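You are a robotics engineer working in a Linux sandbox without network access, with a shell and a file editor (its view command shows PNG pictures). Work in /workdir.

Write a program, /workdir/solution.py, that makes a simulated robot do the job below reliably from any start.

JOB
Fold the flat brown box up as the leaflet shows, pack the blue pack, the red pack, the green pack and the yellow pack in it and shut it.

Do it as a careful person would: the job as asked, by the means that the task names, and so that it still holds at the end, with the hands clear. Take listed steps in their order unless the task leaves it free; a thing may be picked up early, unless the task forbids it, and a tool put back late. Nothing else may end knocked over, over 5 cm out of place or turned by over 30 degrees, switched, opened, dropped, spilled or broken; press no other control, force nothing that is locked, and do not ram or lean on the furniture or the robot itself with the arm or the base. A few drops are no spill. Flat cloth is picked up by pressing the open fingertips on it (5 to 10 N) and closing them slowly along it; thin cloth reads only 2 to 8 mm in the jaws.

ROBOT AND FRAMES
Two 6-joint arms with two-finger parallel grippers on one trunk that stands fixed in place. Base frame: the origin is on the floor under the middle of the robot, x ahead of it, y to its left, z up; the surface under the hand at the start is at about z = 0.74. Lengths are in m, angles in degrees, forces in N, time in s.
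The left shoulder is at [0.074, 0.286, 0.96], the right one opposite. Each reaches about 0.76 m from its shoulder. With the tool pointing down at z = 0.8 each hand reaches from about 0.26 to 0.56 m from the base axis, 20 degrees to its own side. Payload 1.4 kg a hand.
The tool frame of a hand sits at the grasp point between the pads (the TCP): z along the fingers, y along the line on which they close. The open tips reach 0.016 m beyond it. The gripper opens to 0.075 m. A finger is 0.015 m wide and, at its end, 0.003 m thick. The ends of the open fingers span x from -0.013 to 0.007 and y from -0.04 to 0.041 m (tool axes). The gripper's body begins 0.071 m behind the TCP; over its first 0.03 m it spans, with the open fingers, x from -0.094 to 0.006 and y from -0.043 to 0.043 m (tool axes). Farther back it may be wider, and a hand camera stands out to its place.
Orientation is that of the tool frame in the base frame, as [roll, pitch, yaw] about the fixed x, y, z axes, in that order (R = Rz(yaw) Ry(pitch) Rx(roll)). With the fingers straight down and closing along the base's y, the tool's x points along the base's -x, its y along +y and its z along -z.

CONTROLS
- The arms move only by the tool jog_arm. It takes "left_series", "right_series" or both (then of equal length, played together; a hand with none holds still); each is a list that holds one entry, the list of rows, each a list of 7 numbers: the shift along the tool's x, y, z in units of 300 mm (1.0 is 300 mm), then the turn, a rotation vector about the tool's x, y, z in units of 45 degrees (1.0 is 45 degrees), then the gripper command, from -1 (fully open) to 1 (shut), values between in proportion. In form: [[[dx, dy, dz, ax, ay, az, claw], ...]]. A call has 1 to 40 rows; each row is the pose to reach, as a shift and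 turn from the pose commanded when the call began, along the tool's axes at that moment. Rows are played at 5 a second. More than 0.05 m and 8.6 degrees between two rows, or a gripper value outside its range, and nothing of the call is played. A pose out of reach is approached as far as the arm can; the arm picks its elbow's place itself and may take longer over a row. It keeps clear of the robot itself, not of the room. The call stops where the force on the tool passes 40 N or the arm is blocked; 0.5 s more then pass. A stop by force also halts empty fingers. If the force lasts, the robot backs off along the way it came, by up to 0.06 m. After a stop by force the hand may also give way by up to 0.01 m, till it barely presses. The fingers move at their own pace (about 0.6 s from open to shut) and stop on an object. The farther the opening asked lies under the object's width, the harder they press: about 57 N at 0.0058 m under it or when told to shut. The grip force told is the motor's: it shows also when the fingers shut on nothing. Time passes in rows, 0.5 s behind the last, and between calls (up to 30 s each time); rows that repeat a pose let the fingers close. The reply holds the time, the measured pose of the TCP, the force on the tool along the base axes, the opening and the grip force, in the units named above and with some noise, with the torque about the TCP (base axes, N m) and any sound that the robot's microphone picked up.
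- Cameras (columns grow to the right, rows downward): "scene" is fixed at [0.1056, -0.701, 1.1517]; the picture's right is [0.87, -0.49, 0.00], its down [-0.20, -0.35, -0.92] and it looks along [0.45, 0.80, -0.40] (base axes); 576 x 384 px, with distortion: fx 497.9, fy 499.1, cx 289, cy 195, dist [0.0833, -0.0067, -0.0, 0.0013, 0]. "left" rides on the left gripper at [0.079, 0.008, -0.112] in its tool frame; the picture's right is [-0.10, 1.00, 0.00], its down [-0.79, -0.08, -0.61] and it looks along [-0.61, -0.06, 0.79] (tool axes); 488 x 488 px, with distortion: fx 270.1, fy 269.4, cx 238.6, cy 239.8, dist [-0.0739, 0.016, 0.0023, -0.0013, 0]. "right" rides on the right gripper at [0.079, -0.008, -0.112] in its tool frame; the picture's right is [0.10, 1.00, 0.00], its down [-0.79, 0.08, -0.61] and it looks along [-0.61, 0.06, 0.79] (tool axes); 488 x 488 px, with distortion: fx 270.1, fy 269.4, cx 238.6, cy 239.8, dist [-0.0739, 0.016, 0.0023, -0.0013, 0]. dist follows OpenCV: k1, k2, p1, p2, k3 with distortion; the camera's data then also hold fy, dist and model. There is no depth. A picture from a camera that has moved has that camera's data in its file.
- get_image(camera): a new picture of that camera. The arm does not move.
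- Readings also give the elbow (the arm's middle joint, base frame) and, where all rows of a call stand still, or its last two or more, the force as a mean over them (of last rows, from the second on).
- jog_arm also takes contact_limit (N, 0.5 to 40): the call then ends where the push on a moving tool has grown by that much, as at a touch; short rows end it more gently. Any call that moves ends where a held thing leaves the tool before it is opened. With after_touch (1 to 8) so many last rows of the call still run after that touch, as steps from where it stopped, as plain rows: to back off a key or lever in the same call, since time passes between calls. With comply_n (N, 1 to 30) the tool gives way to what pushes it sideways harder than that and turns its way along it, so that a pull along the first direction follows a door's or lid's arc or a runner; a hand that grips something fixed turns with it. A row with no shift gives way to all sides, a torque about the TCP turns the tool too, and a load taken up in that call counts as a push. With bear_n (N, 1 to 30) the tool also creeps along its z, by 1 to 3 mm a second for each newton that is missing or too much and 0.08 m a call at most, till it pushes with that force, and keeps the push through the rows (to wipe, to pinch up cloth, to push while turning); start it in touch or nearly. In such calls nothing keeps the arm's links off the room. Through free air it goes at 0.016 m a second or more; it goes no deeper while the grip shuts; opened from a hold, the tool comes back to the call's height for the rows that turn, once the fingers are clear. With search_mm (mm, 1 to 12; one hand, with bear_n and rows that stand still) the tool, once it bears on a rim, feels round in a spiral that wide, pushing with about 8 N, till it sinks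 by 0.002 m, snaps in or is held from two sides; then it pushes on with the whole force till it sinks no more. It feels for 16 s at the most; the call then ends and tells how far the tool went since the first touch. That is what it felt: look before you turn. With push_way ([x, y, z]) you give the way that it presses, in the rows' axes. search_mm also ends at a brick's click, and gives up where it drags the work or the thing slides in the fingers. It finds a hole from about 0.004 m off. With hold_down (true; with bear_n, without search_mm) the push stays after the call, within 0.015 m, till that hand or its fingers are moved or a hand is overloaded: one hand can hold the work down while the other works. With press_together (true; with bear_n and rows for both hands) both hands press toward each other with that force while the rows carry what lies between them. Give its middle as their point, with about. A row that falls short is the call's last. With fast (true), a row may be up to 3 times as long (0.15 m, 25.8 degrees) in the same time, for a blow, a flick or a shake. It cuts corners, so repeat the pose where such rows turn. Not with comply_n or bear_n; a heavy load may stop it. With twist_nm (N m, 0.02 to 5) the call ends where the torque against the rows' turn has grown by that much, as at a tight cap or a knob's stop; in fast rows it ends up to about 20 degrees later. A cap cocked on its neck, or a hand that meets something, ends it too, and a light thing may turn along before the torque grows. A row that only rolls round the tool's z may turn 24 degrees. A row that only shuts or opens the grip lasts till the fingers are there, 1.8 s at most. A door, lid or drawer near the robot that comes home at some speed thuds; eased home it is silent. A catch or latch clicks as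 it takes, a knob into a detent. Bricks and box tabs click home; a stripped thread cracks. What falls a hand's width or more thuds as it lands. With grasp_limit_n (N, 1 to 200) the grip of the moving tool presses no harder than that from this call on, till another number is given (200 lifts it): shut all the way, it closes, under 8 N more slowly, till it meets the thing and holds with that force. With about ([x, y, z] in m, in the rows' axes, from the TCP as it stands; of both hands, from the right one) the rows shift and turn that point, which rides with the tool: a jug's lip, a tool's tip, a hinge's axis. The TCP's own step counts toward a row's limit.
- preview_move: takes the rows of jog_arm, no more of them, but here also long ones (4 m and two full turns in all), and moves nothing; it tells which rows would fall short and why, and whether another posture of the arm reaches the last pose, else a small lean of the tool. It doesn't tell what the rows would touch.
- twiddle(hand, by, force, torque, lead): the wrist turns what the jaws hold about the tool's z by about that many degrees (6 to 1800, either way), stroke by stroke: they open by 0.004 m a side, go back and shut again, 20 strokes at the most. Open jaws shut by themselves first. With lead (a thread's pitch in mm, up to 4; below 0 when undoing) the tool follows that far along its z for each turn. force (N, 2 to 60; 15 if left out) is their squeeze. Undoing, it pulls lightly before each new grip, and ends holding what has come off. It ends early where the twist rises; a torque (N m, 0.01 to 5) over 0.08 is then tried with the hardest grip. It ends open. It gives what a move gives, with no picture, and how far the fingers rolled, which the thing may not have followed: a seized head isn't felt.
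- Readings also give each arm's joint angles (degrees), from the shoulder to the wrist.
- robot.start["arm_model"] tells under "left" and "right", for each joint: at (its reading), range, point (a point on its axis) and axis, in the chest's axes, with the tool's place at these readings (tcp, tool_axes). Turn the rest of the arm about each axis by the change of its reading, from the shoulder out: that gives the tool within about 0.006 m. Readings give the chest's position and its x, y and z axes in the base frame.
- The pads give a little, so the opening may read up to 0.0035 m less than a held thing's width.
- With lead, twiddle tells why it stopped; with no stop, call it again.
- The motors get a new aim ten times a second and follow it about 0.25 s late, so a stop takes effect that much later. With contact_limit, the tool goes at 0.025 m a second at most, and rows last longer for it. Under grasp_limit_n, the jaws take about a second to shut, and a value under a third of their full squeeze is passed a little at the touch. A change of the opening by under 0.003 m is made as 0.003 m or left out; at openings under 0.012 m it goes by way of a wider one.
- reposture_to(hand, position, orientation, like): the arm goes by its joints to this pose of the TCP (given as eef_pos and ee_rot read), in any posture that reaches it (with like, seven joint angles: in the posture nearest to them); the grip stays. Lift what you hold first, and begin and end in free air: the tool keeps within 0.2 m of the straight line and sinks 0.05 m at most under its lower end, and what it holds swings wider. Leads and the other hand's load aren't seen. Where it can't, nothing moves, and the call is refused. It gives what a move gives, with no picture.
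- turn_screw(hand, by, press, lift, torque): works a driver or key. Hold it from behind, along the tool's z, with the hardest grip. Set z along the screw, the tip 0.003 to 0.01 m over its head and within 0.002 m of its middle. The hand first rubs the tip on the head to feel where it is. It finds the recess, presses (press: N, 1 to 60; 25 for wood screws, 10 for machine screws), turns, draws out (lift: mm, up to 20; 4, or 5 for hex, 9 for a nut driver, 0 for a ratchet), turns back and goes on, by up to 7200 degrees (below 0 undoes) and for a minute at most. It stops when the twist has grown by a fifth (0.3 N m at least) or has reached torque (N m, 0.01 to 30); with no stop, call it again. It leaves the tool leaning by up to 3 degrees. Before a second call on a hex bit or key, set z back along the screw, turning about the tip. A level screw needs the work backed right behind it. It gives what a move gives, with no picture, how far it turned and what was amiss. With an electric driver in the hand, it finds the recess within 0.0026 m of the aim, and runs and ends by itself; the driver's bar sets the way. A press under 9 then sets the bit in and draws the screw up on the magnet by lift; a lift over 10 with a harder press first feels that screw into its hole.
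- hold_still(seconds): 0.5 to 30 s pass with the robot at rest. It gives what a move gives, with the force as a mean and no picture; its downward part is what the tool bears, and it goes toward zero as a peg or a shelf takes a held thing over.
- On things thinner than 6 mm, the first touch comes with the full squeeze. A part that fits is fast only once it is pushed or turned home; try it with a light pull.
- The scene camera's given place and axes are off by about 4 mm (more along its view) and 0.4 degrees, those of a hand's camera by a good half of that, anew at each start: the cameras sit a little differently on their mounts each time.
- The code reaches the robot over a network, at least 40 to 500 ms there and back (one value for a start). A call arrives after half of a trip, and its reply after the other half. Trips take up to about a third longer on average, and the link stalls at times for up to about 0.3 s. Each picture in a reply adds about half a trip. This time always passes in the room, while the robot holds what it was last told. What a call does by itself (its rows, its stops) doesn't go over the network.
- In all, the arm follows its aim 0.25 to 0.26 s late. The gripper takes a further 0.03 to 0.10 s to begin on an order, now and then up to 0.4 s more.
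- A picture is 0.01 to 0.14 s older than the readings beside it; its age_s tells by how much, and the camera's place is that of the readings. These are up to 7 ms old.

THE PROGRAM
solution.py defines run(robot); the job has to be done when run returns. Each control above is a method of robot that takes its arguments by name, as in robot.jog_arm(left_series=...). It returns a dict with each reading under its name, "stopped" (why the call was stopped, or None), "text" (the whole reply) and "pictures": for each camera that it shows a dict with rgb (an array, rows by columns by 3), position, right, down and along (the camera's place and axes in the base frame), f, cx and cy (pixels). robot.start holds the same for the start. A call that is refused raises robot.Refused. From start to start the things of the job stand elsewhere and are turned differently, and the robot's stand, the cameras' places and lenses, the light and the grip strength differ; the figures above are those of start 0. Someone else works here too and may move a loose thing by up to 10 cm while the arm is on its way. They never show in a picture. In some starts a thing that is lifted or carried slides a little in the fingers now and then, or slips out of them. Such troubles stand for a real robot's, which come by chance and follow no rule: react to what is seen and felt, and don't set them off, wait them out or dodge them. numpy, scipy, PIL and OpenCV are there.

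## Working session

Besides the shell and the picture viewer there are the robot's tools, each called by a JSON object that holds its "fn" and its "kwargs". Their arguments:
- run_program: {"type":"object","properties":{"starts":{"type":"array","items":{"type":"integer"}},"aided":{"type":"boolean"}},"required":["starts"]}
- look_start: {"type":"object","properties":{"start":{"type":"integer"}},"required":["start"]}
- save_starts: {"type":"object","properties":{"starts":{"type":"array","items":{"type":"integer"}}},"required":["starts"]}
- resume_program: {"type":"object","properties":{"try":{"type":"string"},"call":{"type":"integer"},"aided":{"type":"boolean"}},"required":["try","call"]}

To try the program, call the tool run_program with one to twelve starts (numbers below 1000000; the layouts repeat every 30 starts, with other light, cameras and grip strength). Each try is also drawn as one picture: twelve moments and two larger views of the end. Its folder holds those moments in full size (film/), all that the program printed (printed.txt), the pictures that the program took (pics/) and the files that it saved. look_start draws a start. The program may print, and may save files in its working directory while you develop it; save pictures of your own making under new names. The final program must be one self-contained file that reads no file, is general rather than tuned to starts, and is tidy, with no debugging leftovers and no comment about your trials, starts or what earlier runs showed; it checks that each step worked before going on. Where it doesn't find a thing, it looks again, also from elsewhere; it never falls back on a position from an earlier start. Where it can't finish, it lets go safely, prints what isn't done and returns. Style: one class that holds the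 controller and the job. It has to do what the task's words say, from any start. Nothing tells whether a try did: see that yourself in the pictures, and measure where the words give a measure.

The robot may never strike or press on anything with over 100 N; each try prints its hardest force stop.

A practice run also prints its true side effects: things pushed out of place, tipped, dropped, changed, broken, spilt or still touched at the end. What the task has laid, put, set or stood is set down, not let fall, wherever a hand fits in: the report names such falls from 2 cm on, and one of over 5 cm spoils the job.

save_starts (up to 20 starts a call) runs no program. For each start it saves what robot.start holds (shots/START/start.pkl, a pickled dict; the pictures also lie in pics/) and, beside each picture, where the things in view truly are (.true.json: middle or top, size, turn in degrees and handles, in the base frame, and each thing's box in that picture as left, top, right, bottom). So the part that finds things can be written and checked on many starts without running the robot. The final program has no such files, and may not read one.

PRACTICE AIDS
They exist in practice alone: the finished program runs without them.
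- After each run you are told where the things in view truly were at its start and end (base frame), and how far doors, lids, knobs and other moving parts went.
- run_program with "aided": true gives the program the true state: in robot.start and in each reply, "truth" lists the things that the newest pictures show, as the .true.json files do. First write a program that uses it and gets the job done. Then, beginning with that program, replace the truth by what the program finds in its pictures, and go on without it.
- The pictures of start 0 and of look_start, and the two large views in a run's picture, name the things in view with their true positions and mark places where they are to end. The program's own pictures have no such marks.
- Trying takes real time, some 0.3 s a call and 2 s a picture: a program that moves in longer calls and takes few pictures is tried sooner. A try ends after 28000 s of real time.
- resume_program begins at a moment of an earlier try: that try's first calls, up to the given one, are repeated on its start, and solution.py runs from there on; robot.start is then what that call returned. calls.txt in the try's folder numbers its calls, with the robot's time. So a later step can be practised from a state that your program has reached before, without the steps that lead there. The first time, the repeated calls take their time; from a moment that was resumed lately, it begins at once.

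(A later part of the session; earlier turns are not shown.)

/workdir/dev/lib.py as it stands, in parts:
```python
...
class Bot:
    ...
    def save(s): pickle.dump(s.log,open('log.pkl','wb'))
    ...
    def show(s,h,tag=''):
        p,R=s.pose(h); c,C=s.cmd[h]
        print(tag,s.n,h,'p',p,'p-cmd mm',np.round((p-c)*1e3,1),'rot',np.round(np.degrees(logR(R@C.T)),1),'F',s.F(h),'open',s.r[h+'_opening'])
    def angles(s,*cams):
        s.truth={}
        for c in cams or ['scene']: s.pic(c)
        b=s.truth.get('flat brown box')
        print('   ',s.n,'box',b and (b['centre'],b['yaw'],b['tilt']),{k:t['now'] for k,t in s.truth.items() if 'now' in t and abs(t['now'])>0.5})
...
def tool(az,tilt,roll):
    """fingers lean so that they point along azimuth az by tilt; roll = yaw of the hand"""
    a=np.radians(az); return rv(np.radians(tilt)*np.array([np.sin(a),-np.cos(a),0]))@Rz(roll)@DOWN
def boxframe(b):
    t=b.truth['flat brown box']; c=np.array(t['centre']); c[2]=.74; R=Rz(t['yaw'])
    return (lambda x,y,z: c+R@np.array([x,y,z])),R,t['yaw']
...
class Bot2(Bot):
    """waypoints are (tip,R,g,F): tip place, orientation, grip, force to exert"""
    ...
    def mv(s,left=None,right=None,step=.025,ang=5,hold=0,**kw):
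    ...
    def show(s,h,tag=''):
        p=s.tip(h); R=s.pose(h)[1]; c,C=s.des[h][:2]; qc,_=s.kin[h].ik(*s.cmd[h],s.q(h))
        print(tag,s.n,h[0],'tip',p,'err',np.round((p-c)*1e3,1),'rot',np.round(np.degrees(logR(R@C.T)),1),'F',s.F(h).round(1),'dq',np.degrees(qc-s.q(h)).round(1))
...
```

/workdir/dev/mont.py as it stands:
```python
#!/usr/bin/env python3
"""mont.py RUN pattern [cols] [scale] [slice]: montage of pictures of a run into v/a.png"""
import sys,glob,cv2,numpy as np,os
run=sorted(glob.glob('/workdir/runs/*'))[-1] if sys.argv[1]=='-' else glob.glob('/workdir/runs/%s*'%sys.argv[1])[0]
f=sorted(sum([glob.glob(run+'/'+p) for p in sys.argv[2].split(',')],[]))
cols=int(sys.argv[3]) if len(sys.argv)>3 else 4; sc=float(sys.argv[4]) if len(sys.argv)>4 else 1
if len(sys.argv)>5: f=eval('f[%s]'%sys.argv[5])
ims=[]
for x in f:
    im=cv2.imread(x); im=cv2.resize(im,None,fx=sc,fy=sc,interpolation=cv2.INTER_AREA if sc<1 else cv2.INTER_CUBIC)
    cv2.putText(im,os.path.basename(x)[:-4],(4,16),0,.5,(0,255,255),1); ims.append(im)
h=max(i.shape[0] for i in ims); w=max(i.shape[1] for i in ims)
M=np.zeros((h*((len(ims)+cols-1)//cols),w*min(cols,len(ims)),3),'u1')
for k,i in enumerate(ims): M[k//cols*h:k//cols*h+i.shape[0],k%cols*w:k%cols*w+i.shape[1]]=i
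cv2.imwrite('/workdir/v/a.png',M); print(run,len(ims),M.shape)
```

```bash
cd /workdir; ./o; dev/mont.py - 'pics/*left.png' 6 .6 2:20
```

```text
    1 box ([0.475, 0.093, 0.741], 9.0, 0) {}
 3 l tip [0.3111 0.1068 0.7195] err [ 0.4 -0.7 -0.5] rot [ 0.3  0.2 -0.3] F [0.1 0.6 0.7] dq [ 0.3  0.9 -0.6 -1.1  0.8 -0.4]
 3 r tip [0.4771 0.0731 0.749 ] err [-1.  -0.2 -1. ] rot [-0.1 -0.   0.2] F [-2.2 -1.2  0.4] dq [ 0.3  1.2 -1.2 -0.6  0.8  0.8]
 4 r tip [0.4765 0.0698 0.7436] err [-1.6 -3.5  4.6] rot [-0.9  0.3 -0.3] F [-2.3 -3.  12.3] dq [0.3 5.  1.9 1.6 2.7 0.2]
 5 l tip [0.3377 0.1102 0.7194] err [ 0.4 -1.5 -0.6] rot [ 0.1  0.2 -0.2] F [-0.6  0.3  0.8] dq [-0.3  0.9 -0.5 -1.1 -0.6 -0.5]
    7 box ([0.475, 0.093, 0.741], 9.0, 0) {}
at 15 8 l tip [0.3334 0.1107 0.7392] err [-6.6 -1.4 -7.2] rot [-0.2  1.8 -0.9] F [-0.6 -1.5 -2.7] dq [-0.6 -1.8  0.2  0.6  1.  -0.8]
    9 box ([0.475, 0.093, 0.741], 9.0, 0) {'left side': 6.8}
back 0 10 l tip [0.333  0.1111 0.7353] err [-6.7 -0.9 -5.2] rot [-0.1  1.9 -0.9] F [-0.8 -0.4  0.4] dq [-0.2  1.   0.1 -1.3  1.2 -0.5]
    11 box ([0.475, 0.093, 0.741], 9.0, 0) {'left side': 2.6}
at 30 12 l tip [0.3328 0.1134 0.7451] err [-9.6  0.9 -9.9] rot [ 0.4  2.4 -0.8] F [-1.3 -0.3 -3.5] dq [-0.9 -2.  -1.2 -0.1  1.  -1.2]
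    13 box ([0.476, 0.094, 0.741], 8.0, 0) {'left side': 8.4}
back 0 14 l tip [0.3336 0.1149 0.7329] err [-6.2  2.8 -4.6] rot [ 0.6  1.5 -0.1] F [-1.4  0.1  1.2] dq [-0.1  0.8 -0.  -1.9  1.2  0. ]
    15 box ([0.476, 0.094, 0.741], 8.0, 0) {}
at 50 16 l tip [0.3458 0.1095 0.7628] err [-3.1 -4.  -2.2] rot [-0.2  1.5 -0.9] F [-0.6  0.3 -0.9] dq [-0.5 -1.2 -0.2 -0.7  0.6 -0.6]
    17 box ([0.478, 0.096, 0.741], 7.0, 0) {}
back 0 18 l tip [0.3411 0.1217 0.7462] err [1.3 9.6 8.7] rot [ 2.7 -2.2  0.7] F [-5.2  0.6  9.2] dq [-0.3  2.  -0.1 -1.6 -3.   0.9]
    19 box ([0.478, 0.096, 0.741], 7.0, 0) {}
at 70 20 l tip [0.3586 0.1129 0.7719] err [ 0.3 -2.1 -0.2] rot [ 0.   0.1 -0.4] F [-0.6 -0.2 -1.1] dq [-0.4 -1.3 -0.7  0.8 -0.5 -0.4]
    21 box ([0.478, 0.096, 0.741], 7.0, 0) {}
back 0 22 l tip [0.3406 0.1188 0.7463] err [0.8 6.7 8.8] rot [ 2.1 -2.1  0.7] F [-5.   0.1  9.7] dq [-0.5  2.1  0.  -1.7 -2.6  0.5]
    23 box ([0.478, 0.096, 0.741], 7.0, 0) {}
at 90 24 l tip [0.369  0.1154 0.7754] err [-0.5 -1.4 -0.1] rot [-0.2  0.  -0. ] F [-0.5  0.1 -0.5] dq [-0.5 -0.3 -0.8  0.6 -0.6 -0.9]
    25 box ([0.478, 0.096, 0.741], 7.0, 0) {}
back 20 26 l tip [0.3383 0.1168 0.7477] err [-2.3  4.6 -1.6] rot [0.8 0.6 0.1] F [ 0.1 -0.1  1.6] dq [ 0.4  1.   0.8 -1.4  0.7  0.7]
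    27 box ([0.478, 0.096, 0.741], 7.0, 0) {}
at 110 28 l tip [0.3821 0.1164 0.775 ] err [ 0.9 -2.2  0.1] rot [-0.1 -0.  -0.4] F [-0.7  0.6  0.8] dq [-0.4  0.8 -0.7 -0.6 -0.6 -0.4]
    29 box ([0.478, 0.096, 0.741], 7.0, 0) {}
back 40 30 l tip [0.3424 0.1178 0.7575] err [-2.8  4.9 -2.8] rot [0.8 1.  0.1] F [0.3 0.2 0.7] dq [ 0.5  0.9  0.8 -1.5  1.1  0.6]
    31 box ([0.478, 0.096, 0.741], 7.0, 0) {}
at 130 32 l tip [0.3909 0.1202 0.7686] err [-1.1 -0.2 -1.5] rot [ 0.2  0.3 -0.3] F [-0.9  0.8  0.6] dq [-0.4  0.9 -0.9 -0.8 -0.5 -0.4]
    33 box ([0.478, 0.096, 0.741], 7.0, 0) {}
back 60 34 l tip [0.3497 0.1178 0.7659] err [-3.5  3.6 -3. ] rot [ 0.5  0.7 -0.1] F [0.7 0.  1.1] dq [ 0.3  1.   0.5 -0.9  0.9  0.6]
    35 box ([0.478, 0.096, 0.741], 7.0, 0) {}
at 150 36 l tip [0.3996 0.1203 0.7612] err [-0.9 -1.4 -0.8] rot [ 0.1  0.4 -0.2] F [-0.9  0.6  0.8] dq [-0.5  0.9 -0.7 -1.1 -0.5 -0.7]
    37 box ([0.478, 0.096, 0.741], 7.0, 0) {}
back 80 38 l tip [0.3616 0.1178 0.7714] err [-2.2  1.9 -2.9] rot [ 0.2  0.6 -0.1] F [ 0.9 -1.  -1. ] dq [ 0.3 -1.3  0.7  0.2  1.   0.6]
    39 box ([0.478, 0.096, 0.741], 7.0, 0) {}
    41 box ([0.478, 0.096, 0.741], 7.0, 0) {}
/workdir/runs/013_start9 17 (879, 1758, 3)
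```

View /workdir/v/a.png

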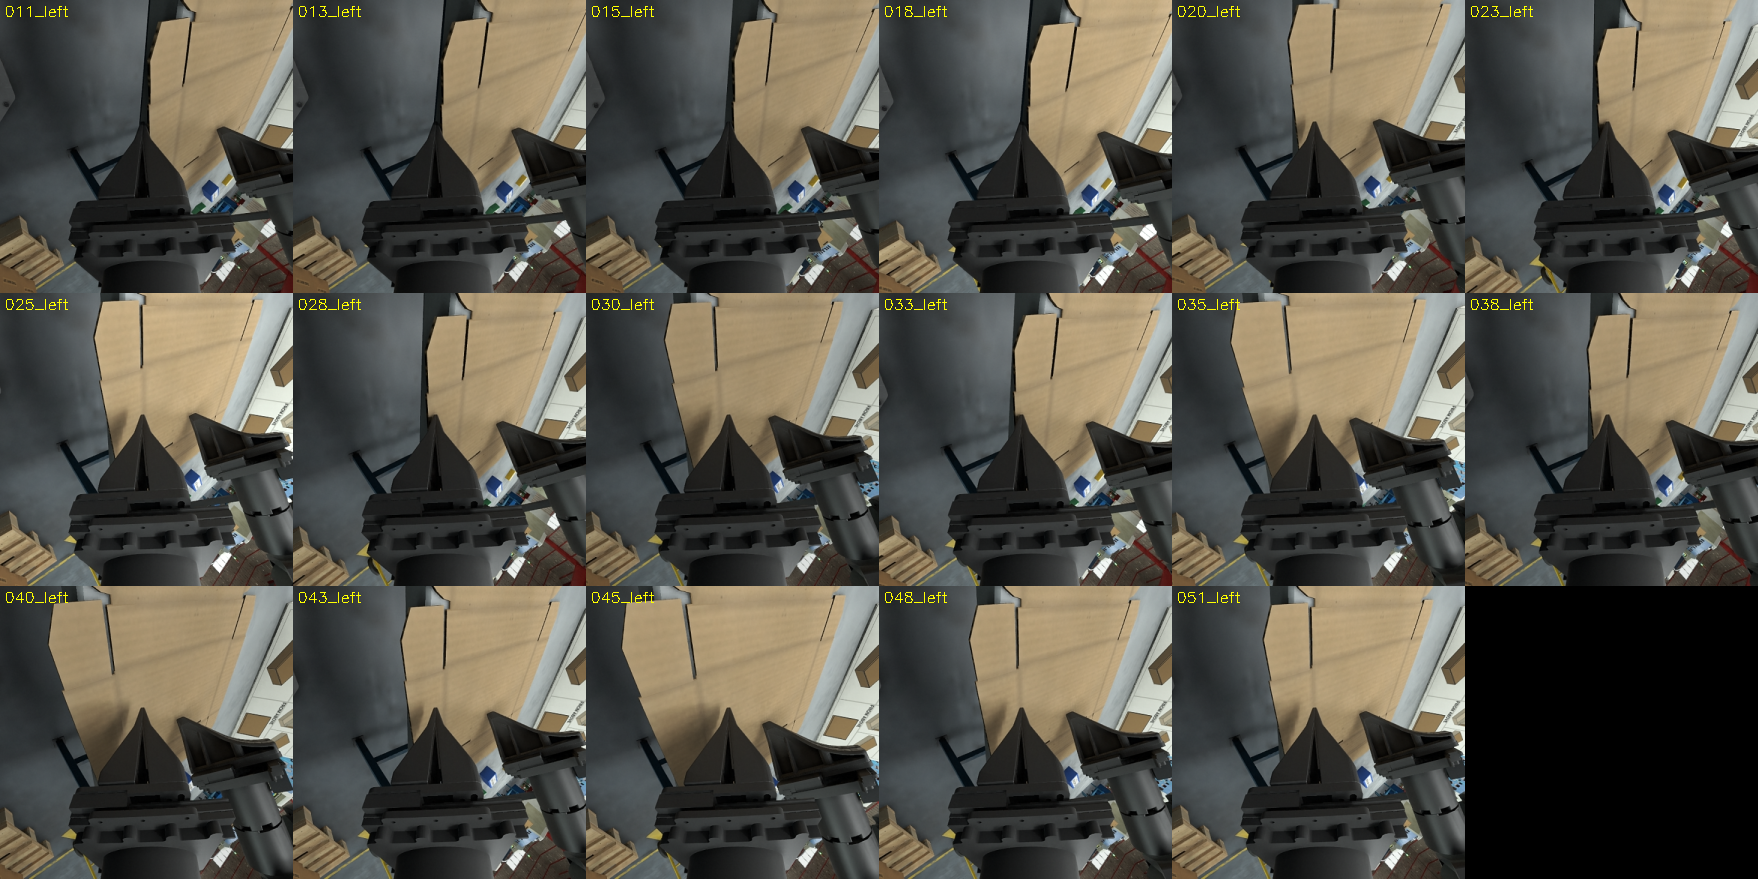

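```bash
cd /workdir; ls; ls runs; cat dev/lib.py; cat solution.py
```

```text
dev
o
pics
runs
shots
solution.py
start0
v
003_start0
004_start14
005_start0
006_start14
007_start14
008_start2
009_start2
010_start2
011_start2
012_start2
013_start9
import numpy as np, pickle, time, os
from scipy.spatial.transform import Rotation as Rot
np.set_printoptions(precision=4,suppress=True,linewidth=200)
H=('left','right'); IDX=[0,1,3,4,5,6]
def rv(v): return Rot.from_rotvec(v).as_matrix()
def logR(R): return Rot.from_matrix(R).as_rotvec()
def rpy(a): return Rot.from_euler('xyz',a,degrees=True).as_matrix()
def Rz(d): return rv([0,0,np.radians(d)])
def Rx(d): return rv([np.radians(d),0,0])
def Ry(d): return rv([0,np.radians(d),0])
DOWN=np.diag([-1.,1,-1])
def unit(v): v=np.asarray(v,float); return v/np.linalg.norm(v)
def frame(z,x):
    z=unit(z); x=np.asarray(x,float); x=unit(x-z*(x@z)); return np.c_[x,np.cross(z,x),z]
def rod(a,t):
    K=np.array([[0,-a[2],a[1]],[a[2],0,-a[0]],[-a[1],a[0],0]]); return np.eye(3)+np.sin(t)*K+(1-np.cos(t))*K@K
class Kin:
    def __init__(s,m,chest):
        s.q0=np.radians(np.array(m['at'])[IDX]); s.lim=np.radians(np.array(m['range'])[IDX])
        s.pt=np.array(m['point'])[IDX]+chest; s.ax=np.array(m['axis'])[IDX]; s.ax/=np.linalg.norm(s.ax,axis=1)[:,None]
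        s.p0=np.array(m['tcp'])+chest; s.R0=Rot.from_matrix(np.array(m['tool_axes']).T).as_matrix()
    def fk(s,q,full=False):
        R=np.eye(3); t=np.zeros(3); P=[];A=[]
        for i in range(6):
            P.append(R@s.pt[i]+t); A.append(R@s.ax[i])
            Ri=rod(s.ax[i],q[i]-s.q0[i]); t=R@(s.pt[i]-Ri@s.pt[i])+t; R=R@Ri
        p=R@s.p0+t
        if not full: return p,R@s.R0
        P=np.array(P);A=np.array(A)
        return p,R@s.R0,np.r_[np.cross(A,p-P).T,A.T],P
    def ik(s,p,R,q,n=40):
        q=np.array(q,float); W=np.array([1,1,1,.2,.2,.2])
        for k in range(n):
            a,B,J,_=s.fk(q,True); e=np.r_[p-a,logR(R@B.T)]*W
            if np.abs(e).max()<1e-5: break
            J=J*W[:,None]; d=np.linalg.solve(J.T@J+1e-5*np.eye(6),J.T@e)
            d*=min(1,.4/np.abs(d).max()); q=np.clip(q+d,s.lim[:,0],s.lim[:,1])
        return q,np.linalg.norm(e)
class Bot:
    def __init__(s,robot,model=None):
        s.robot=robot; s.r=robot.start; s.log=[]; s.n=0
        m=robot.start.get('arm_model') or model
        s.kin={h:Kin(m[h],np.array(s.r['chest position'])) for h in H}
        s.cmd={h:s.pose(h) for h in H}; s.grip={h:1-2*s.r[h+'_opening']/.075 for h in H}
        for h in H: s.grip[h]=float(np.clip(s.grip[h],-1,1))
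        s.truth={}
    def pose(s,h): return np.array(s.r[h+'_eef_pos']),rpy(s.r[h+'_ee_rot'])
    def q(s,h): return np.radians(np.array(s.r[h+'_joint angles'])[IDX])
    def F(s,h): return np.array(s.r.get(h+'_mean force',s.r[h+'_contact_force']))
    def rec(s,kind,r,**k):
        s.n+=1
        s.log.append(dict(kind=kind,n=s.n,r={a:b for a,b in r.items() if a not in('text',)},read={a:b for a,b in s.r.items() if a not in('text','pictures','truth')},cmd=dict(s.cmd),grip=dict(s.grip),**k))
        if r.get('truth'): s.truth.update({t['name'].replace('flat brown box ',''):t for t in r['truth']})
    def save(s): pickle.dump(s.log,open('log.pkl','wb'))
    def pic(s,c):
        r=s.robot.get_image(camera=c); s.rec('pic',r,cam=c); return r['pictures'][c]
    def rows(s,paths,**kw):
        """paths: hand -> list of (p,R,g), equal length"""
        n=len(next(iter(paths.values())))
        for h,P in paths.items():
            q=s.q(h)
            for i,(p,R,g) in enumerate(P):
                q,e=s.kin[h].ik(p,R,q)
                if e>1e-3: s.save(); raise RuntimeError('unreachable %s row %d %s %s'%(h,i,p,np.degrees(q).round()))
        for a in range(0,n,40):
            args={}
            for h,P in paths.items():
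                p0,R0=s.cmd[h]
                args[h+'_series']=[[[float(x) for x in np.r_[R0.T@(p-p0)/.3,np.degrees(logR(R0.T@R))/45,g]] for p,R,g in P[a:a+40]]]
            r=s.robot.jog_arm(**args,**kw); s.r=r
            for h,P in paths.items():
                p,R,g=P[a:a+40][-1]; s.cmd[h]=(np.array(p),R); s.grip[h]=g
            s.rec('jog',r,kw=kw)
            extra=[l for l in r['text'].split('\n') if not l.startswith(('t:','left_','right_','chest','left joints allow','right joints allow'))]
            if extra or r['stopped']: print('  call',s.n,'STOP' if r['stopped'] else '',r['stopped'],extra)
            if any('out of reach' in l for l in extra): s.save(); raise RuntimeError(extra)
            if r['stopped']:
                for h in paths: s.cmd[h]=s.pose(h)
                return r
        return r
    def go(s,left=None,right=None,step=.03,ang=7,hold=0,**kw):
        """each hand: list of waypoints (p,R,g) with None = keep; same number of waypoints"""
        W={h:(w if isinstance(w,list) else [w]) for h,w in zip(H,(left,right)) if w is not None}
        cur={h:(s.cmd[h][0],s.cmd[h][1],s.grip[h]) for h in W}; paths={h:[] for h in W}
        for i in range(max(len(w) for w in W.values())):
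            nxt={}
            for h,w in W.items():
                t=w[min(i,len(w)-1)]; t=tuple(t)+(None,)*(3-len(t))
                nxt[h]=tuple(cur[h][j] if t[j] is None else (np.array(t[j],float) if j<2 else t[j]) for j in range(3))
            n=int(np.ceil(max(1e-6,max(max(np.linalg.norm(nxt[h][0]-cur[h][0])/step,np.degrees(np.linalg.norm(logR(cur[h][1].T@nxt[h][1])))/ang) for h in W))))
            for h in W:
                w=logR(cur[h][1].T@nxt[h][1])
                for k in range(1,n+1): paths[h].append((cur[h][0]+(nxt[h][0]-cur[h][0])*k/n,cur[h][1]@rv(w*k/n),nxt[h][2]))
            cur=nxt
        for h in W: paths[h]+= [paths[h][-1]]*hold
        return s.rows(paths,**kw)
    def show(s,h,tag=''):
        p,R=s.pose(h); c,C=s.cmd[h]
        print(tag,s.n,h,'p',p,'p-cmd mm',np.round((p-c)*1e3,1),'rot',np.round(np.degrees(logR(R@C.T)),1),'F',s.F(h),'open',s.r[h+'_opening'])
    def angles(s,*cams):
        s.truth={}
        for c in cams or ['scene']: s.pic(c)
        b=s.truth.get('flat brown box')
        print('   ',s.n,'box',b and (b['centre'],b['yaw'],b['tilt']),{k:t['now'] for k,t in s.truth.items() if 'now' in t and abs(t['now'])>0.5})
def campose(c): return np.array(c['position']),Rot.from_matrix(np.c_[c['right'],c['down'],c['along']]).as_matrix()
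def project(c,X,pose=None):
    p,R=pose or campose(c); Y=(np.asarray(X)-p)@R; z=np.maximum(Y[...,2],1e-3); x=Y[...,0]/z; y=Y[...,1]/z
    k1,k2,p1,p2,k3=c['dist']; r2=np.minimum(x*x+y*y,4); d=1+k1*r2+k2*r2*r2
    return np.stack([c['f']*(x*d+2*p1*x*y+p2*(r2+2*x*x))+c['cx'],c['fy']*(y*d+p1*(r2+2*y*y)+2*p2*x*y)+c['cy']],-1)
TIP=np.array([0,0,.016])
def T(tip,R,g=None): return (np.asarray(tip,float)-R@TIP,R,g)
def tool(az,tilt,roll):
    """fingers lean so that they point along azimuth az by tilt; roll = yaw of the hand"""
    a=np.radians(az); return rv(np.radians(tilt)*np.array([np.sin(a),-np.cos(a),0]))@Rz(roll)@DOWN
def boxframe(b):
    t=b.truth['flat brown box']; c=np.array(t['centre']); c[2]=.74; R=Rz(t['yaw'])
    return (lambda x,y,z: c+R@np.array([x,y,z])),R,t['yaw']
KP=np.array([80,80,80,10,10,10.]); FR=np.radians([.3,1.1,.95,.7,.72,.65])
class Bot2(Bot):
    """waypoints are (tip,R,g,F): tip place, orientation, grip, force to exert"""
    def __init__(s,robot,model=None):
        super().__init__(robot,model)
        s.des={h:(s.tip(h),s.pose(h)[1],s.grip[h],np.zeros(3)) for h in H}; s.qd={h:s.q(h) for h in H}; s.fo={h:np.zeros(6) for h in H}
    def tip(s,h): p,R=s.pose(h); return p+R@TIP
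    def mv(s,left=None,right=None,step=.025,ang=5,hold=0,**kw):
        W={h:(w if isinstance(w,list) else [w]) for h,w in zip(H,(left,right)) if w is not None}
        cur={h:s.des[h] for h in W}; paths={h:[] for h in W}
        for i in range(max(len(w) for w in W.values())):
            nxt={}
            for h,w in W.items():
                t=w[min(i,len(w)-1)]; t=tuple(t)+(None,)*(4-len(t))
                nxt[h]=tuple(cur[h][j] if t[j] is None else (np.array(t[j],float) if j!=2 else t[j]) for j in range(4))
            n=int(np.ceil(max(1e-6,max(max(np.linalg.norm(nxt[h][0]-cur[h][0])/step,np.linalg.norm(nxt[h][3]-cur[h][3])/2,np.degrees(np.linalg.norm(logR(cur[h][1].T@nxt[h][1])))/ang) for h in W))))
            for h in W:
                a,b=cur[h],nxt[h]; w=logR(a[1].T@b[1]); k_=s.kin[h]
                for k in range(1,n+1):
                    tip=a[0]+(b[0]-a[0])*k/n; R=a[1]@rv(w*k/n); F=a[3]+(b[3]-a[3])*k/n
                    q,e=k_.ik(tip-R@TIP,R,s.qd[h])
                    if e>1e-3: s.save(); raise RuntimeError('unreachable %s %s %s'%(h,tip,np.degrees(q).round()))
                    J=k_.fk(q,True)[2]; tau=J.T@np.r_[F,np.cross(R@TIP,F)]
                    s.fo[h]=np.clip(s.fo[h]+6*(q-s.qd[h]),-FR,FR); s.qd[h]=q
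                    paths[h].append(k_.fk(q+s.fo[h]+tau/KP)+(b[2],))
            cur=nxt
        s.des.update(cur)
        for h in W: paths[h]+= [paths[h][-1]]*hold
        return s.rows(paths,**kw)
    def show(s,h,tag=''):
        p=s.tip(h); R=s.pose(h)[1]; c,C=s.des[h][:2]; qc,_=s.kin[h].ik(*s.cmd[h],s.q(h))
        print(tag,s.n,h[0],'tip',p,'err',np.round((p-c)*1e3,1),'rot',np.round(np.degrees(logR(R@C.T)),1),'F',s.F(h).round(1),'dq',np.degrees(qc-s.q(h)).round(1))
import copy
_rec=Bot.rec
def rec2(s,kind,r,**k):
    _rec(s,kind,r,state=copy.deepcopy((getattr(s,'des',None),getattr(s,'qd',None),getattr(s,'fo',None))),**k)
Bot.rec=rec2
def resume(robot,run,call):
    from tr import start
    L=pickle.load(open('/workdir/runs/%s/log.pkl'%run,'rb')); e=L[call-1]
    st=dict(e['read']); st['arm_model']=start(int(run.split('start')[-1])%30)['arm_model']
    class R: pass
    r=R(); r.start=st; b=Bot2(r); b.robot=robot; b.cmd=dict(e['cmd']); b.grip=dict(e['grip']); b.des,b.qd,b.fo=e['state']; b.log=L[:call]; b.n=call
    return b
import sys; sys.path.insert(0,'/workdir/dev')
from lib import *
def run(robot):
    sys.stdout=open('out.txt','w',buffering=1)
    b=Bot2(robot); b.angles()
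    B,RB,yaw=boxframe(b)
    Rr=tool(80,38,60); Rl=tool(yaw-10,40,-90+yaw)
    b.mv(left=(B(-.16,.04,.12),Rl,1),right=(B(0,-.12,.12),Rr,1))
    b.mv(left=(B(-.16,.04,-.02),Rl,1),right=(B(0.0,-.02,.01),Rr,1),hold=2); b.show('left'); b.show('right')
    b.mv(right=(B(0.0,-.02,-.001),None,1,[0,0,-8]),hold=2,step=.005); b.show('right')
    b.mv(left=(B(-.133,.04,-.02),),hold=2); b.show('left'); b.angles('left','right')
    def P(a,r=.034,t=.004): a=np.radians(a); return B(-.0965-r*np.cos(a)-t*np.sin(a),.04,.0015+r*np.sin(a)-t*np.cos(a))
    last=0
    for A in (15,30,50,70,90,110,130,150):
        b.mv(left=[(P(a),) for a in np.arange(last,A+1,5)],hold=2); b.show('left','at %d'%A); b.angles('left')
        back=max(0,A-70)
        b.mv(left=[(P(a),) for a in np.arange(A,back-1,-10)],hold=2); b.show('left','back %d'%back); b.angles('left'); last=back
    robot.hold_still(seconds=10); b.n+=1; b.log.append(None); b.angles('left')
    b.save()
```

View /workdir/start0/pics/000_scene.png

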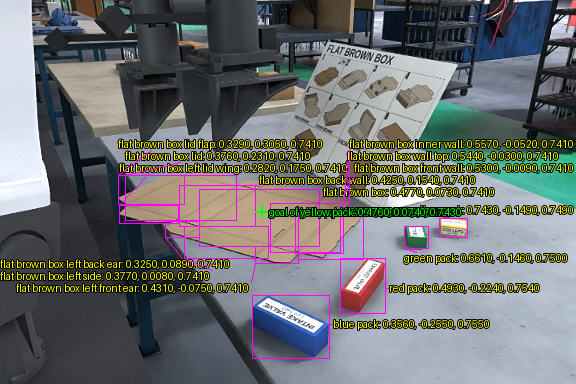

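```bash
cd /workdir; ls v pics dev; ls runs/013_start9 runs/013_start9/pics; cat runs/013_start9/out.txt | head -40; cat dev/mont.py; cat shots/0/pics/000_scene.true.json | head -c 3000
```

```text
dev:
__pycache__
an1.py
an2.py
an3.py
an4.py
an5.py
an6.py
flat.py
lib.py
mont.py
tr.py

pics:

v:
a.png
b.png
m0.png
m1.png
runs/013_start9:
calls.txt
film
film.png
log.pkl
out.txt
pics
printed.txt
solution.py

runs/013_start9/pics:
000_left.json
000_left.png
000_right.json
000_right.png
000_scene.json
000_scene.png
001_scene.json
001_scene.png
007_left.json
007_left.png
008_right.json
008_right.png
011_left.json
011_left.png
013_left.json
013_left.png
015_left.json
015_left.png
018_left.json
018_left.png
020_left.json
020_left.png
023_left.json
023_left.png
025_left.json
025_left.png
028_left.json
028_left.png
030_left.json
030_left.png
033_left.json
033_left.png
035_left.json
035_left.png
038_left.json
038_left.png
040_left.json
040_left.png
043_left.json
043_left.png
045_left.json
045_left.png
048_left.json
048_left.png
051_left.json
051_left.png
    1 box ([0.475, 0.093, 0.741], 9.0, 0) {}
 3 l tip [0.3111 0.1068 0.7195] err [ 0.4 -0.7 -0.5] rot [ 0.3  0.2 -0.3] F [0.1 0.6 0.7] dq [ 0.3  0.9 -0.6 -1.1  0.8 -0.4]
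 3 r tip [0.4771 0.0731 0.749 ] err [-1.  -0.2 -1. ] rot [-0.1 -0.   0.2] F [-2.2 -1.2  0.4] dq [ 0.3  1.2 -1.2 -0.6  0.8  0.8]
 4 r tip [0.4765 0.0698 0.7436] err [-1.6 -3.5  4.6] rot [-0.9  0.3 -0.3] F [-2.3 -3.  12.3] dq [0.3 5.  1.9 1.6 2.7 0.2]
 5 l tip [0.3377 0.1102 0.7194] err [ 0.4 -1.5 -0.6] rot [ 0.1  0.2 -0.2] F [-0.6  0.3  0.8] dq [-0.3  0.9 -0.5 -1.1 -0.6 -0.5]
    7 box ([0.475, 0.093, 0.741], 9.0, 0) {}
at 15 8 l tip [0.3334 0.1107 0.7392] err [-6.6 -1.4 -7.2] rot [-0.2  1.8 -0.9] F [-0.6 -1.5 -2.7] dq [-0.6 -1.8  0.2  0.6  1.  -0.8]
    9 box ([0.475, 0.093, 0.741], 9.0, 0) {'left side': 6.8}
back 0 10 l tip [0.333  0.1111 0.7353] err [-6.7 -0.9 -5.2] rot [-0.1  1.9 -0.9] F [-0.8 -0.4  0.4] dq [-0.2  1.   0.1 -1.3  1.2 -0.5]
    11 box ([0.475, 0.093, 0.741], 9.0, 0) {'left side': 2.6}
at 30 12 l tip [0.3328 0.1134 0.7451] err [-9.6  0.9 -9.9] rot [ 0.4  2.4 -0.8] F [-1.3 -0.3 -3.5] dq [-0.9 -2.  -1.2 -0.1  1.  -1.2]
    13 box ([0.476, 0.094, 0.741], 8.0, 0) {'left side': 8.4}
back 0 14 l tip [0.3336 0.1149 0.7329] err [-6.2  2.8 -4.6] rot [ 0.6  1.5 -0.1] F [-1.4  0.1  1.2] dq [-0.1  0.8 -0.  -1.9  1.2  0. ]
    15 box ([0.476, 0.094, 0.741], 8.0, 0) {}
at 50 16 l tip [0.3458 0.1095 0.7628] err [-3.1 -4.  -2.2] rot [-0.2  1.5 -0.9] F [-0.6  0.3 -0.9] dq [-0.5 -1.2 -0.2 -0.7  0.6 -0.6]
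    17 box ([0.478, 0.096, 0.741], 7.0, 0) {}
back 0 18 l tip [0.3411 0.1217 0.7462] err [1.3 9.6 8.7] rot [ 2.7 -2.2  0.7] F [-5.2  0.6  9.2] dq [-0.3  2.  -0.1 -1.6 -3.   0.9]
    19 box ([0.478, 0.096, 0.741], 7.0, 0) {}
at 70 20 l tip [0.3586 0.1129 0.7719] err [ 0.3 -2.1 -0.2] rot [ 0.   0.1 -0.4] F [-0.6 -0.2 -1.1] dq [-0.4 -1.3 -0.7  0.8 -0.5 -0.4]
    21 box ([0.478, 0.096, 0.741], 7.0, 0) {}
back 0 22 l tip [0.3406 0.1188 0.7463] err [0.8 6.7 8.8] rot [ 2.1 -2.1  0.7] F [-5.   0.1  9.7] dq [-0.5  2.1  0.  -1.7 -2.6  0.5]
    23 box ([0.478, 0.096, 0.741], 7.0, 0) {}
at 90 24 l tip [0.369  0.1154 0.7754] err [-0.5 -1.4 -0.1] rot [-0.2  0.  -0. ] F [-0.5  0.1 -0.5] dq [-0.5 -0.3 -0.8  0.6 -0.6 -0.9]
    25 box ([0.478, 0.096, 0.741], 7.0, 0) {}
back 20 26 l tip [0.3383 0.1168 0.7477] err [-2.3  4.6 -1.6] rot [0.8 0.6 0.1] F [ 0.1 -0.1  1.6] dq [ 0.4  1.   0.8 -1.4  0.7  0.7]
    27 box ([0.478, 0.096, 0.741], 7.0, 0) {}
at 110 28 l tip [0.3821 0.1164 0.775 ] err [ 0.9 -2.2  0.1] rot [-0.1 -0.  -0.4] F [-0.7  0.6  0.8] dq [-0.4  0.8 -0.7 -0.6 -0.6 -0.4]
    29 box ([0.478, 0.096, 0.741], 7.0, 0) {}
back 40 30 l tip [0.3424 0.1178 0.7575] err [-2.8  4.9 -2.8] rot [0.8 1.  0.1] F [0.3 0.2 0.7] dq [ 0.5  0.9  0.8 -1.5  1.1  0.6]
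    31 box ([0.478, 0.096, 0.741], 7.0, 0) {}
at 130 32 l tip [0.3909 0.1202 0.7686] err [-1.1 -0.2 -1.5] rot [ 0.2  0.3 -0.3] F [-0.9  0.8  0.6] dq [-0.4  0.9 -0.9 -0.8 -0.5 -0.4]
    33 box ([0.478, 0.096, 0.741], 7.0, 0) {}
back 60 34 l tip [0.3497 0.1178 0.7659] err [-3.5  3.6 -3. ] rot [ 0.5  0.7 -0.1] F [0.7 0.  1.1] dq [ 0.3  1.   0.5 -0.9  0.9  0.6]
    35 box ([0.478, 0.096, 0.741], 7.0, 0) {}
at 150 36 l tip [0.3996 0.1203 0.7612] err [-0.9 -1.4 -0.8] rot [ 0.1  0.4 -0.2] F [-0.9  0.6  0.8] dq [-0.5  0.9 -0.7 -1.1 -0.5 -0.7]
    37 box ([0.478, 0.096, 0.741], 7.0, 0) {}
back 80 38 l tip [0.3616 0.1178 0.7714] err [-2.2  1.9 -2.9] rot [ 0.2  0.6 -0.1] F [ 0.9 -1.  -1. ] dq [ 0.3 -1.3  0.7  0.2  1.   0.6]
    39 box ([0.478, 0.096, 0.741], 7.0, 0) {}
    41 box ([0.478, 0.096, 0.741], 7.0, 0) {}
#!/usr/bin/env python3
"""mont.py RUN pattern [cols] [scale] [slice]: montage of pictures of a run into v/a.png"""
import sys,glob,cv2,numpy as np,os
run=sorted(glob.glob('/workdir/runs/*'))[-1] if sys.argv[1]=='-' else glob.glob('/workdir/runs/%s*'%sys.argv[1])[0]
f=sorted(sum([glob.glob(run+'/'+p) for p in sys.argv[2].split(',')],[]))
cols=int(sys.argv[3]) if len(sys.argv)>3 else 4; sc=float(sys.argv[4]) if len(sys.argv)>4 else 1
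if len(sys.argv)>5: f=eval('f[%s]'%sys.argv[5])
ims=[]
for x in f:
    im=cv2.imread(x); im=cv2.resize(im,None,fx=sc,fy=sc,interpolation=cv2.INTER_AREA if sc<1 else cv2.INTER_CUBIC)
    cv2.putText(im,os.path.basename(x)[:-4],(4,16),0,.5,(0,255,255),1); ims.append(im)
h=max(i.shape[0] for i in ims); w=max(i.shape[1] for i in ims)
M=np.zeros((h*((len(ims)+cols-1)//cols),w*min(cols,len(ims)),3),'u1')
for k,i in enumerate(ims): M[k//cols*h:k//cols*h+i.shape[0],k%cols*w:k%cols*w+i.shape[1]]=i
cv2.imwrite('/workdir/v/a.png',M); print(run,len(ims),M.shape)
{"time_s": 0.0, "things": [{"name": "flat brown box", "centre": [0.477, 0.073, 0.741], "size": [0.193, 0.148, 0.003], "yaw": 33.0, "tilt": 0, "foot_top_z": [0.74, 0.743], "box": [199, 189, 319, 246]}, {"name": "blue pack", "centre": [0.356, -0.255, 0.755], "size": [0.096, 0.031, 0.031], "yaw": 114.0, "tilt": 0, "foot_top_z": [0.74, 0.771], "box": [252, 295, 329, 358]}, {"name": "flat brown box inside", "top": [0.476, 0.074, 0.743], "size": [0.166, 0.111], "yaw": 33.0}, {"name": "red pack", "centre": [0.493, -0.224, 0.754], "size": [0.096, 0.028, 0.028], "yaw": -149.0, "tilt": 0, "foot_top_z": [0.74, 0.768], "box": [340, 258, 385, 313]}, {"name": "green pack", "centre": [0.661, -0.146, 0.75], "size": [0.042, 0.032, 0.02], "yaw": 54.0, "tilt": 0, "foot_top_z": [0.74, 0.76], "box": [404, 226, 428, 248]}, {"name": "yellow pack", "centre": [0.743, -0.149, 0.749], "size": [0.042, 0.032, 0.018], "yaw": -45.0, "tilt": 0, "foot_top_z": [0.74, 0.758], "box": [439, 218, 467, 237]}, {"name": "flat brown box left back ear", "centre": [0.325, 0.089, 0.741], "handles": [[0.323, 0.11, 0.741]], "moves": "turns", "axis": [0.84, 0.54, 0.0], "pivot": [0.338, 0.068, 0.741], "now": 0.0, "shut_open": [90.0, 0.0], "box": [165, 221, 199, 237]}, {"name":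 "flat brown box left side", "centre": [0.377, 0.008, 0.741], "moves": "turns", "axis": [-0.54, 0.84, 0.0], "pivot": [0.396, 0.021, 0.741], "now": 0.0, "shut_open": [90.0, 0.0], "box": [184, 226, 268, 258]}, {"name": "flat brown box left lid wing", "centre": [0.282, 0.175, 0.741], "handles": [[0.267, 0.177, 0.741]], "moves": "turns", "axis": [-0.54, 0.84, 0.0], "pivot": [0.298, 0.182, 0.741], "now": 0.0, "shut_open": [90.0, 0.0], "box": [119, 205, 178, 223]}, {"name": "flat brown box back wall", "centre": [0.425, 0.154, 0.741], "moves": "turns", "axis": [0.84, 0.54, 0.0], "pivot": [0.437, 0.135, 0.741], "now": -0.0, "shut_open": [90.0, 0.0], "box": [179, 185, 255, 226]}, {"name": "flat brown box left front ear", "centre": [0.431, -0.075, 0.741], "handles": [[0.451, -0.089, 0.741]], "moves": "turns", "axis": [-0.84, -0.54, 0.0], "pivot": [0.415, -0.051, 0.741], "now": -0.0, "shut_open": [90.0, 0.0], "box": [255, 246, 298, 263]}, {"name": "flat brown box lid", "centre": [0.376, 0.231, 0.741], "moves": "turns", "axis": [0.84, 0.54, 0.0], "pivot": [0.413, 0.173, 0.741], "now": -0.0, "shut_open": [90.0, 0.0], "box": [125, 175, 236, 220]}, {"name": "flat brown box lid flap", "centre": [0.329, 0.305, 0.741], "handles": [[0.323, 0.314, 0.741]], "moves": "turns", "axis": [0.84, 0.54, 0.0], "pivot": [0.339, 0.289, 0.741], "now": 0.0, "shut_open": [90.0, 0.0], "box": [118, 175, 184, 204]}, {"name": "flat brown box front wall", "centre": [0.53, -0.009, 0.741], "moves": "turns", "axis": [-0.84, -0.54, 0.0], "pivot": [0.517, 0.01, 0.741], "now": -0.0, "shut_open": [90.0, 0.0], "box": [270, 203, 340, 252]}, {"name": "flat brown box wall top", "centre": [0.544, -0.03, 0.741], "moves": "turns", "axis": [-0.84, -0.54, 0.0], "pivot": [0.542,
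```

```bash
cd /workdir; python3 - <<'E'
import json,sys
sys.path.insert(0,'dev')
t=json.load(open('shots/0/pics/000_scene.true.json'))
for x in t['things'][15:]: print(x)
E
python3 dev/mont.py 013 'pics/007_left.png,pics/008_right.png,pics/013_left.png,pics/020_left.png' 4 0.8; ls runs/*/pics | head -80
```

```text
{'name': 'flat brown box inner wall', 'centre': [0.557, -0.052, 0.741], 'handles': [[0.565, -0.064, 0.741]], 'moves': 'turns', 'axis': [-0.84, -0.54, 0.0], 'pivot': [0.545, -0.033, 0.741], 'now': 0.0, 'shut_open': [90.0, 0.0], 'box': [298, 209, 363, 259]}
/workdir/runs/013_start9 4 (390, 1560, 3)
runs/003_start0/pics:
000_left.json
000_left.png
000_right.json
000_right.png
000_scene.json
000_scene.png
002_scene.json
002_scene.png

runs/004_start14/pics:
000_left.json
000_left.png
000_right.json
000_right.png
000_scene.json
000_scene.png
003_left.json
003_left.png
004_scene.json
004_scene.png
006_left.json
006_left.png
008_left.json
008_left.png
011_left.json
011_left.png
012_scene.json
012_scene.png
014_left.json
014_left.png
017_left.json
017_left.png
019_left.json
019_left.png
020_scene.json
020_scene.png
022_left.json
022_left.png
024_left.json
024_left.png
027_left.json
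027_left.png
028_scene.json
028_scene.png
030_left.json
030_left.png
032_left.json
032_left.png
035_left.json
035_left.png
036_scene.json
036_scene.png
038_left.json
038_left.png
041_left.json
041_left.png
043_left.json
043_left.png
044_scene.json
044_scene.png
046_left.json
046_left.png
049_left.json
049_left.png
051_left.json
051_left.png
052_scene.json
052_scene.png
054_left.json
054_left.png
056_left.json
056_left.png
059_left.json
059_left.png
060_scene.json
060_scene.png
062_left.json
062_left.png
065_left.json
```

View /workdir/v/a.png

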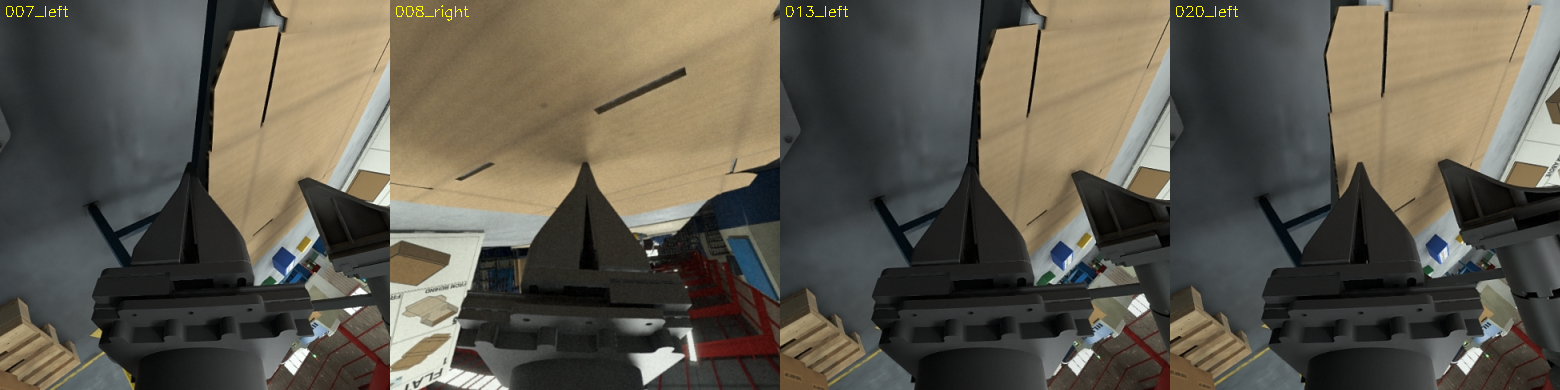

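```bash
cd /workdir; cat > solution.py <<'E'
import sys; sys.path.insert(0,'/workdir/dev')
from lib import *
def run(robot):
    sys.stdout=open('out.txt','w',buffering=1)
    b=Bot2(robot); b.angles()
    B,RB,yaw=boxframe(b)
    Rr=tool(80,38,60); Rl=tool(yaw,45,-90+yaw)
    b.mv(left=(B(-.18,.0,.13),Rl,-1),right=(B(0,-.12,.12),Rr,1))
    b.mv(right=(B(0.0,-.02,.01),Rr,1),hold=2)
    b.mv(right=(B(0.0,-.02,-.001),None,1,[0,0,-8]),hold=2,step=.005); b.show('right')
    b.mv(right=(B(-0.025,-.02,-.001),None,1,RB@[-4,0,-8]),hold=2,step=.005); b.show('right')
    b.mv(right=(None,None,1,[0,0,-8]),hold=2,step=.005); b.show('right')
    b.angles('scene','left'); B,RB,yaw=boxframe(b)
    def P(a,r): a=np.radians(a); return B(-.0965-r*np.cos(a),0,.0015+r*np.sin(a))
    def W(a,r=.017,g=1): return (P(a,r),tool(yaw,90-a,-90+yaw),g)
    b.mv(left=[W(45,.08,-1),W(45,.017,-1)],hold=2); b.show('left'); b.angles('left','right')
    b.mv(left=W(45),hold=6); b.show('left'); b.angles('left','right')
    last=45
    for A,back in ((45,45),(60,50),(90,70),(105,85),(115,90)):
        try:
            b.mv(left=[W(a) for a in np.linspace(last,A,8)],hold=2); b.show('left','at %d'%A); b.angles('left')
            b.mv(left=W(A,g=-.6),hold=3); b.angles('left')
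            b.mv(left=W(back,g=-.6),hold=3); b.angles('left')
            b.mv(left=W(back),hold=4); last=back
        except RuntimeError as e: print(e); break
    b.mv(left=W(last,g=-.6),hold=3); b.mv(left=W(last,.1,g=-.6),hold=3); b.angles('left')
    robot.hold_still(seconds=20); b.n+=1; b.log.append(None); b.angles('left')
    b.save()
E
```

```text
(no output)
```

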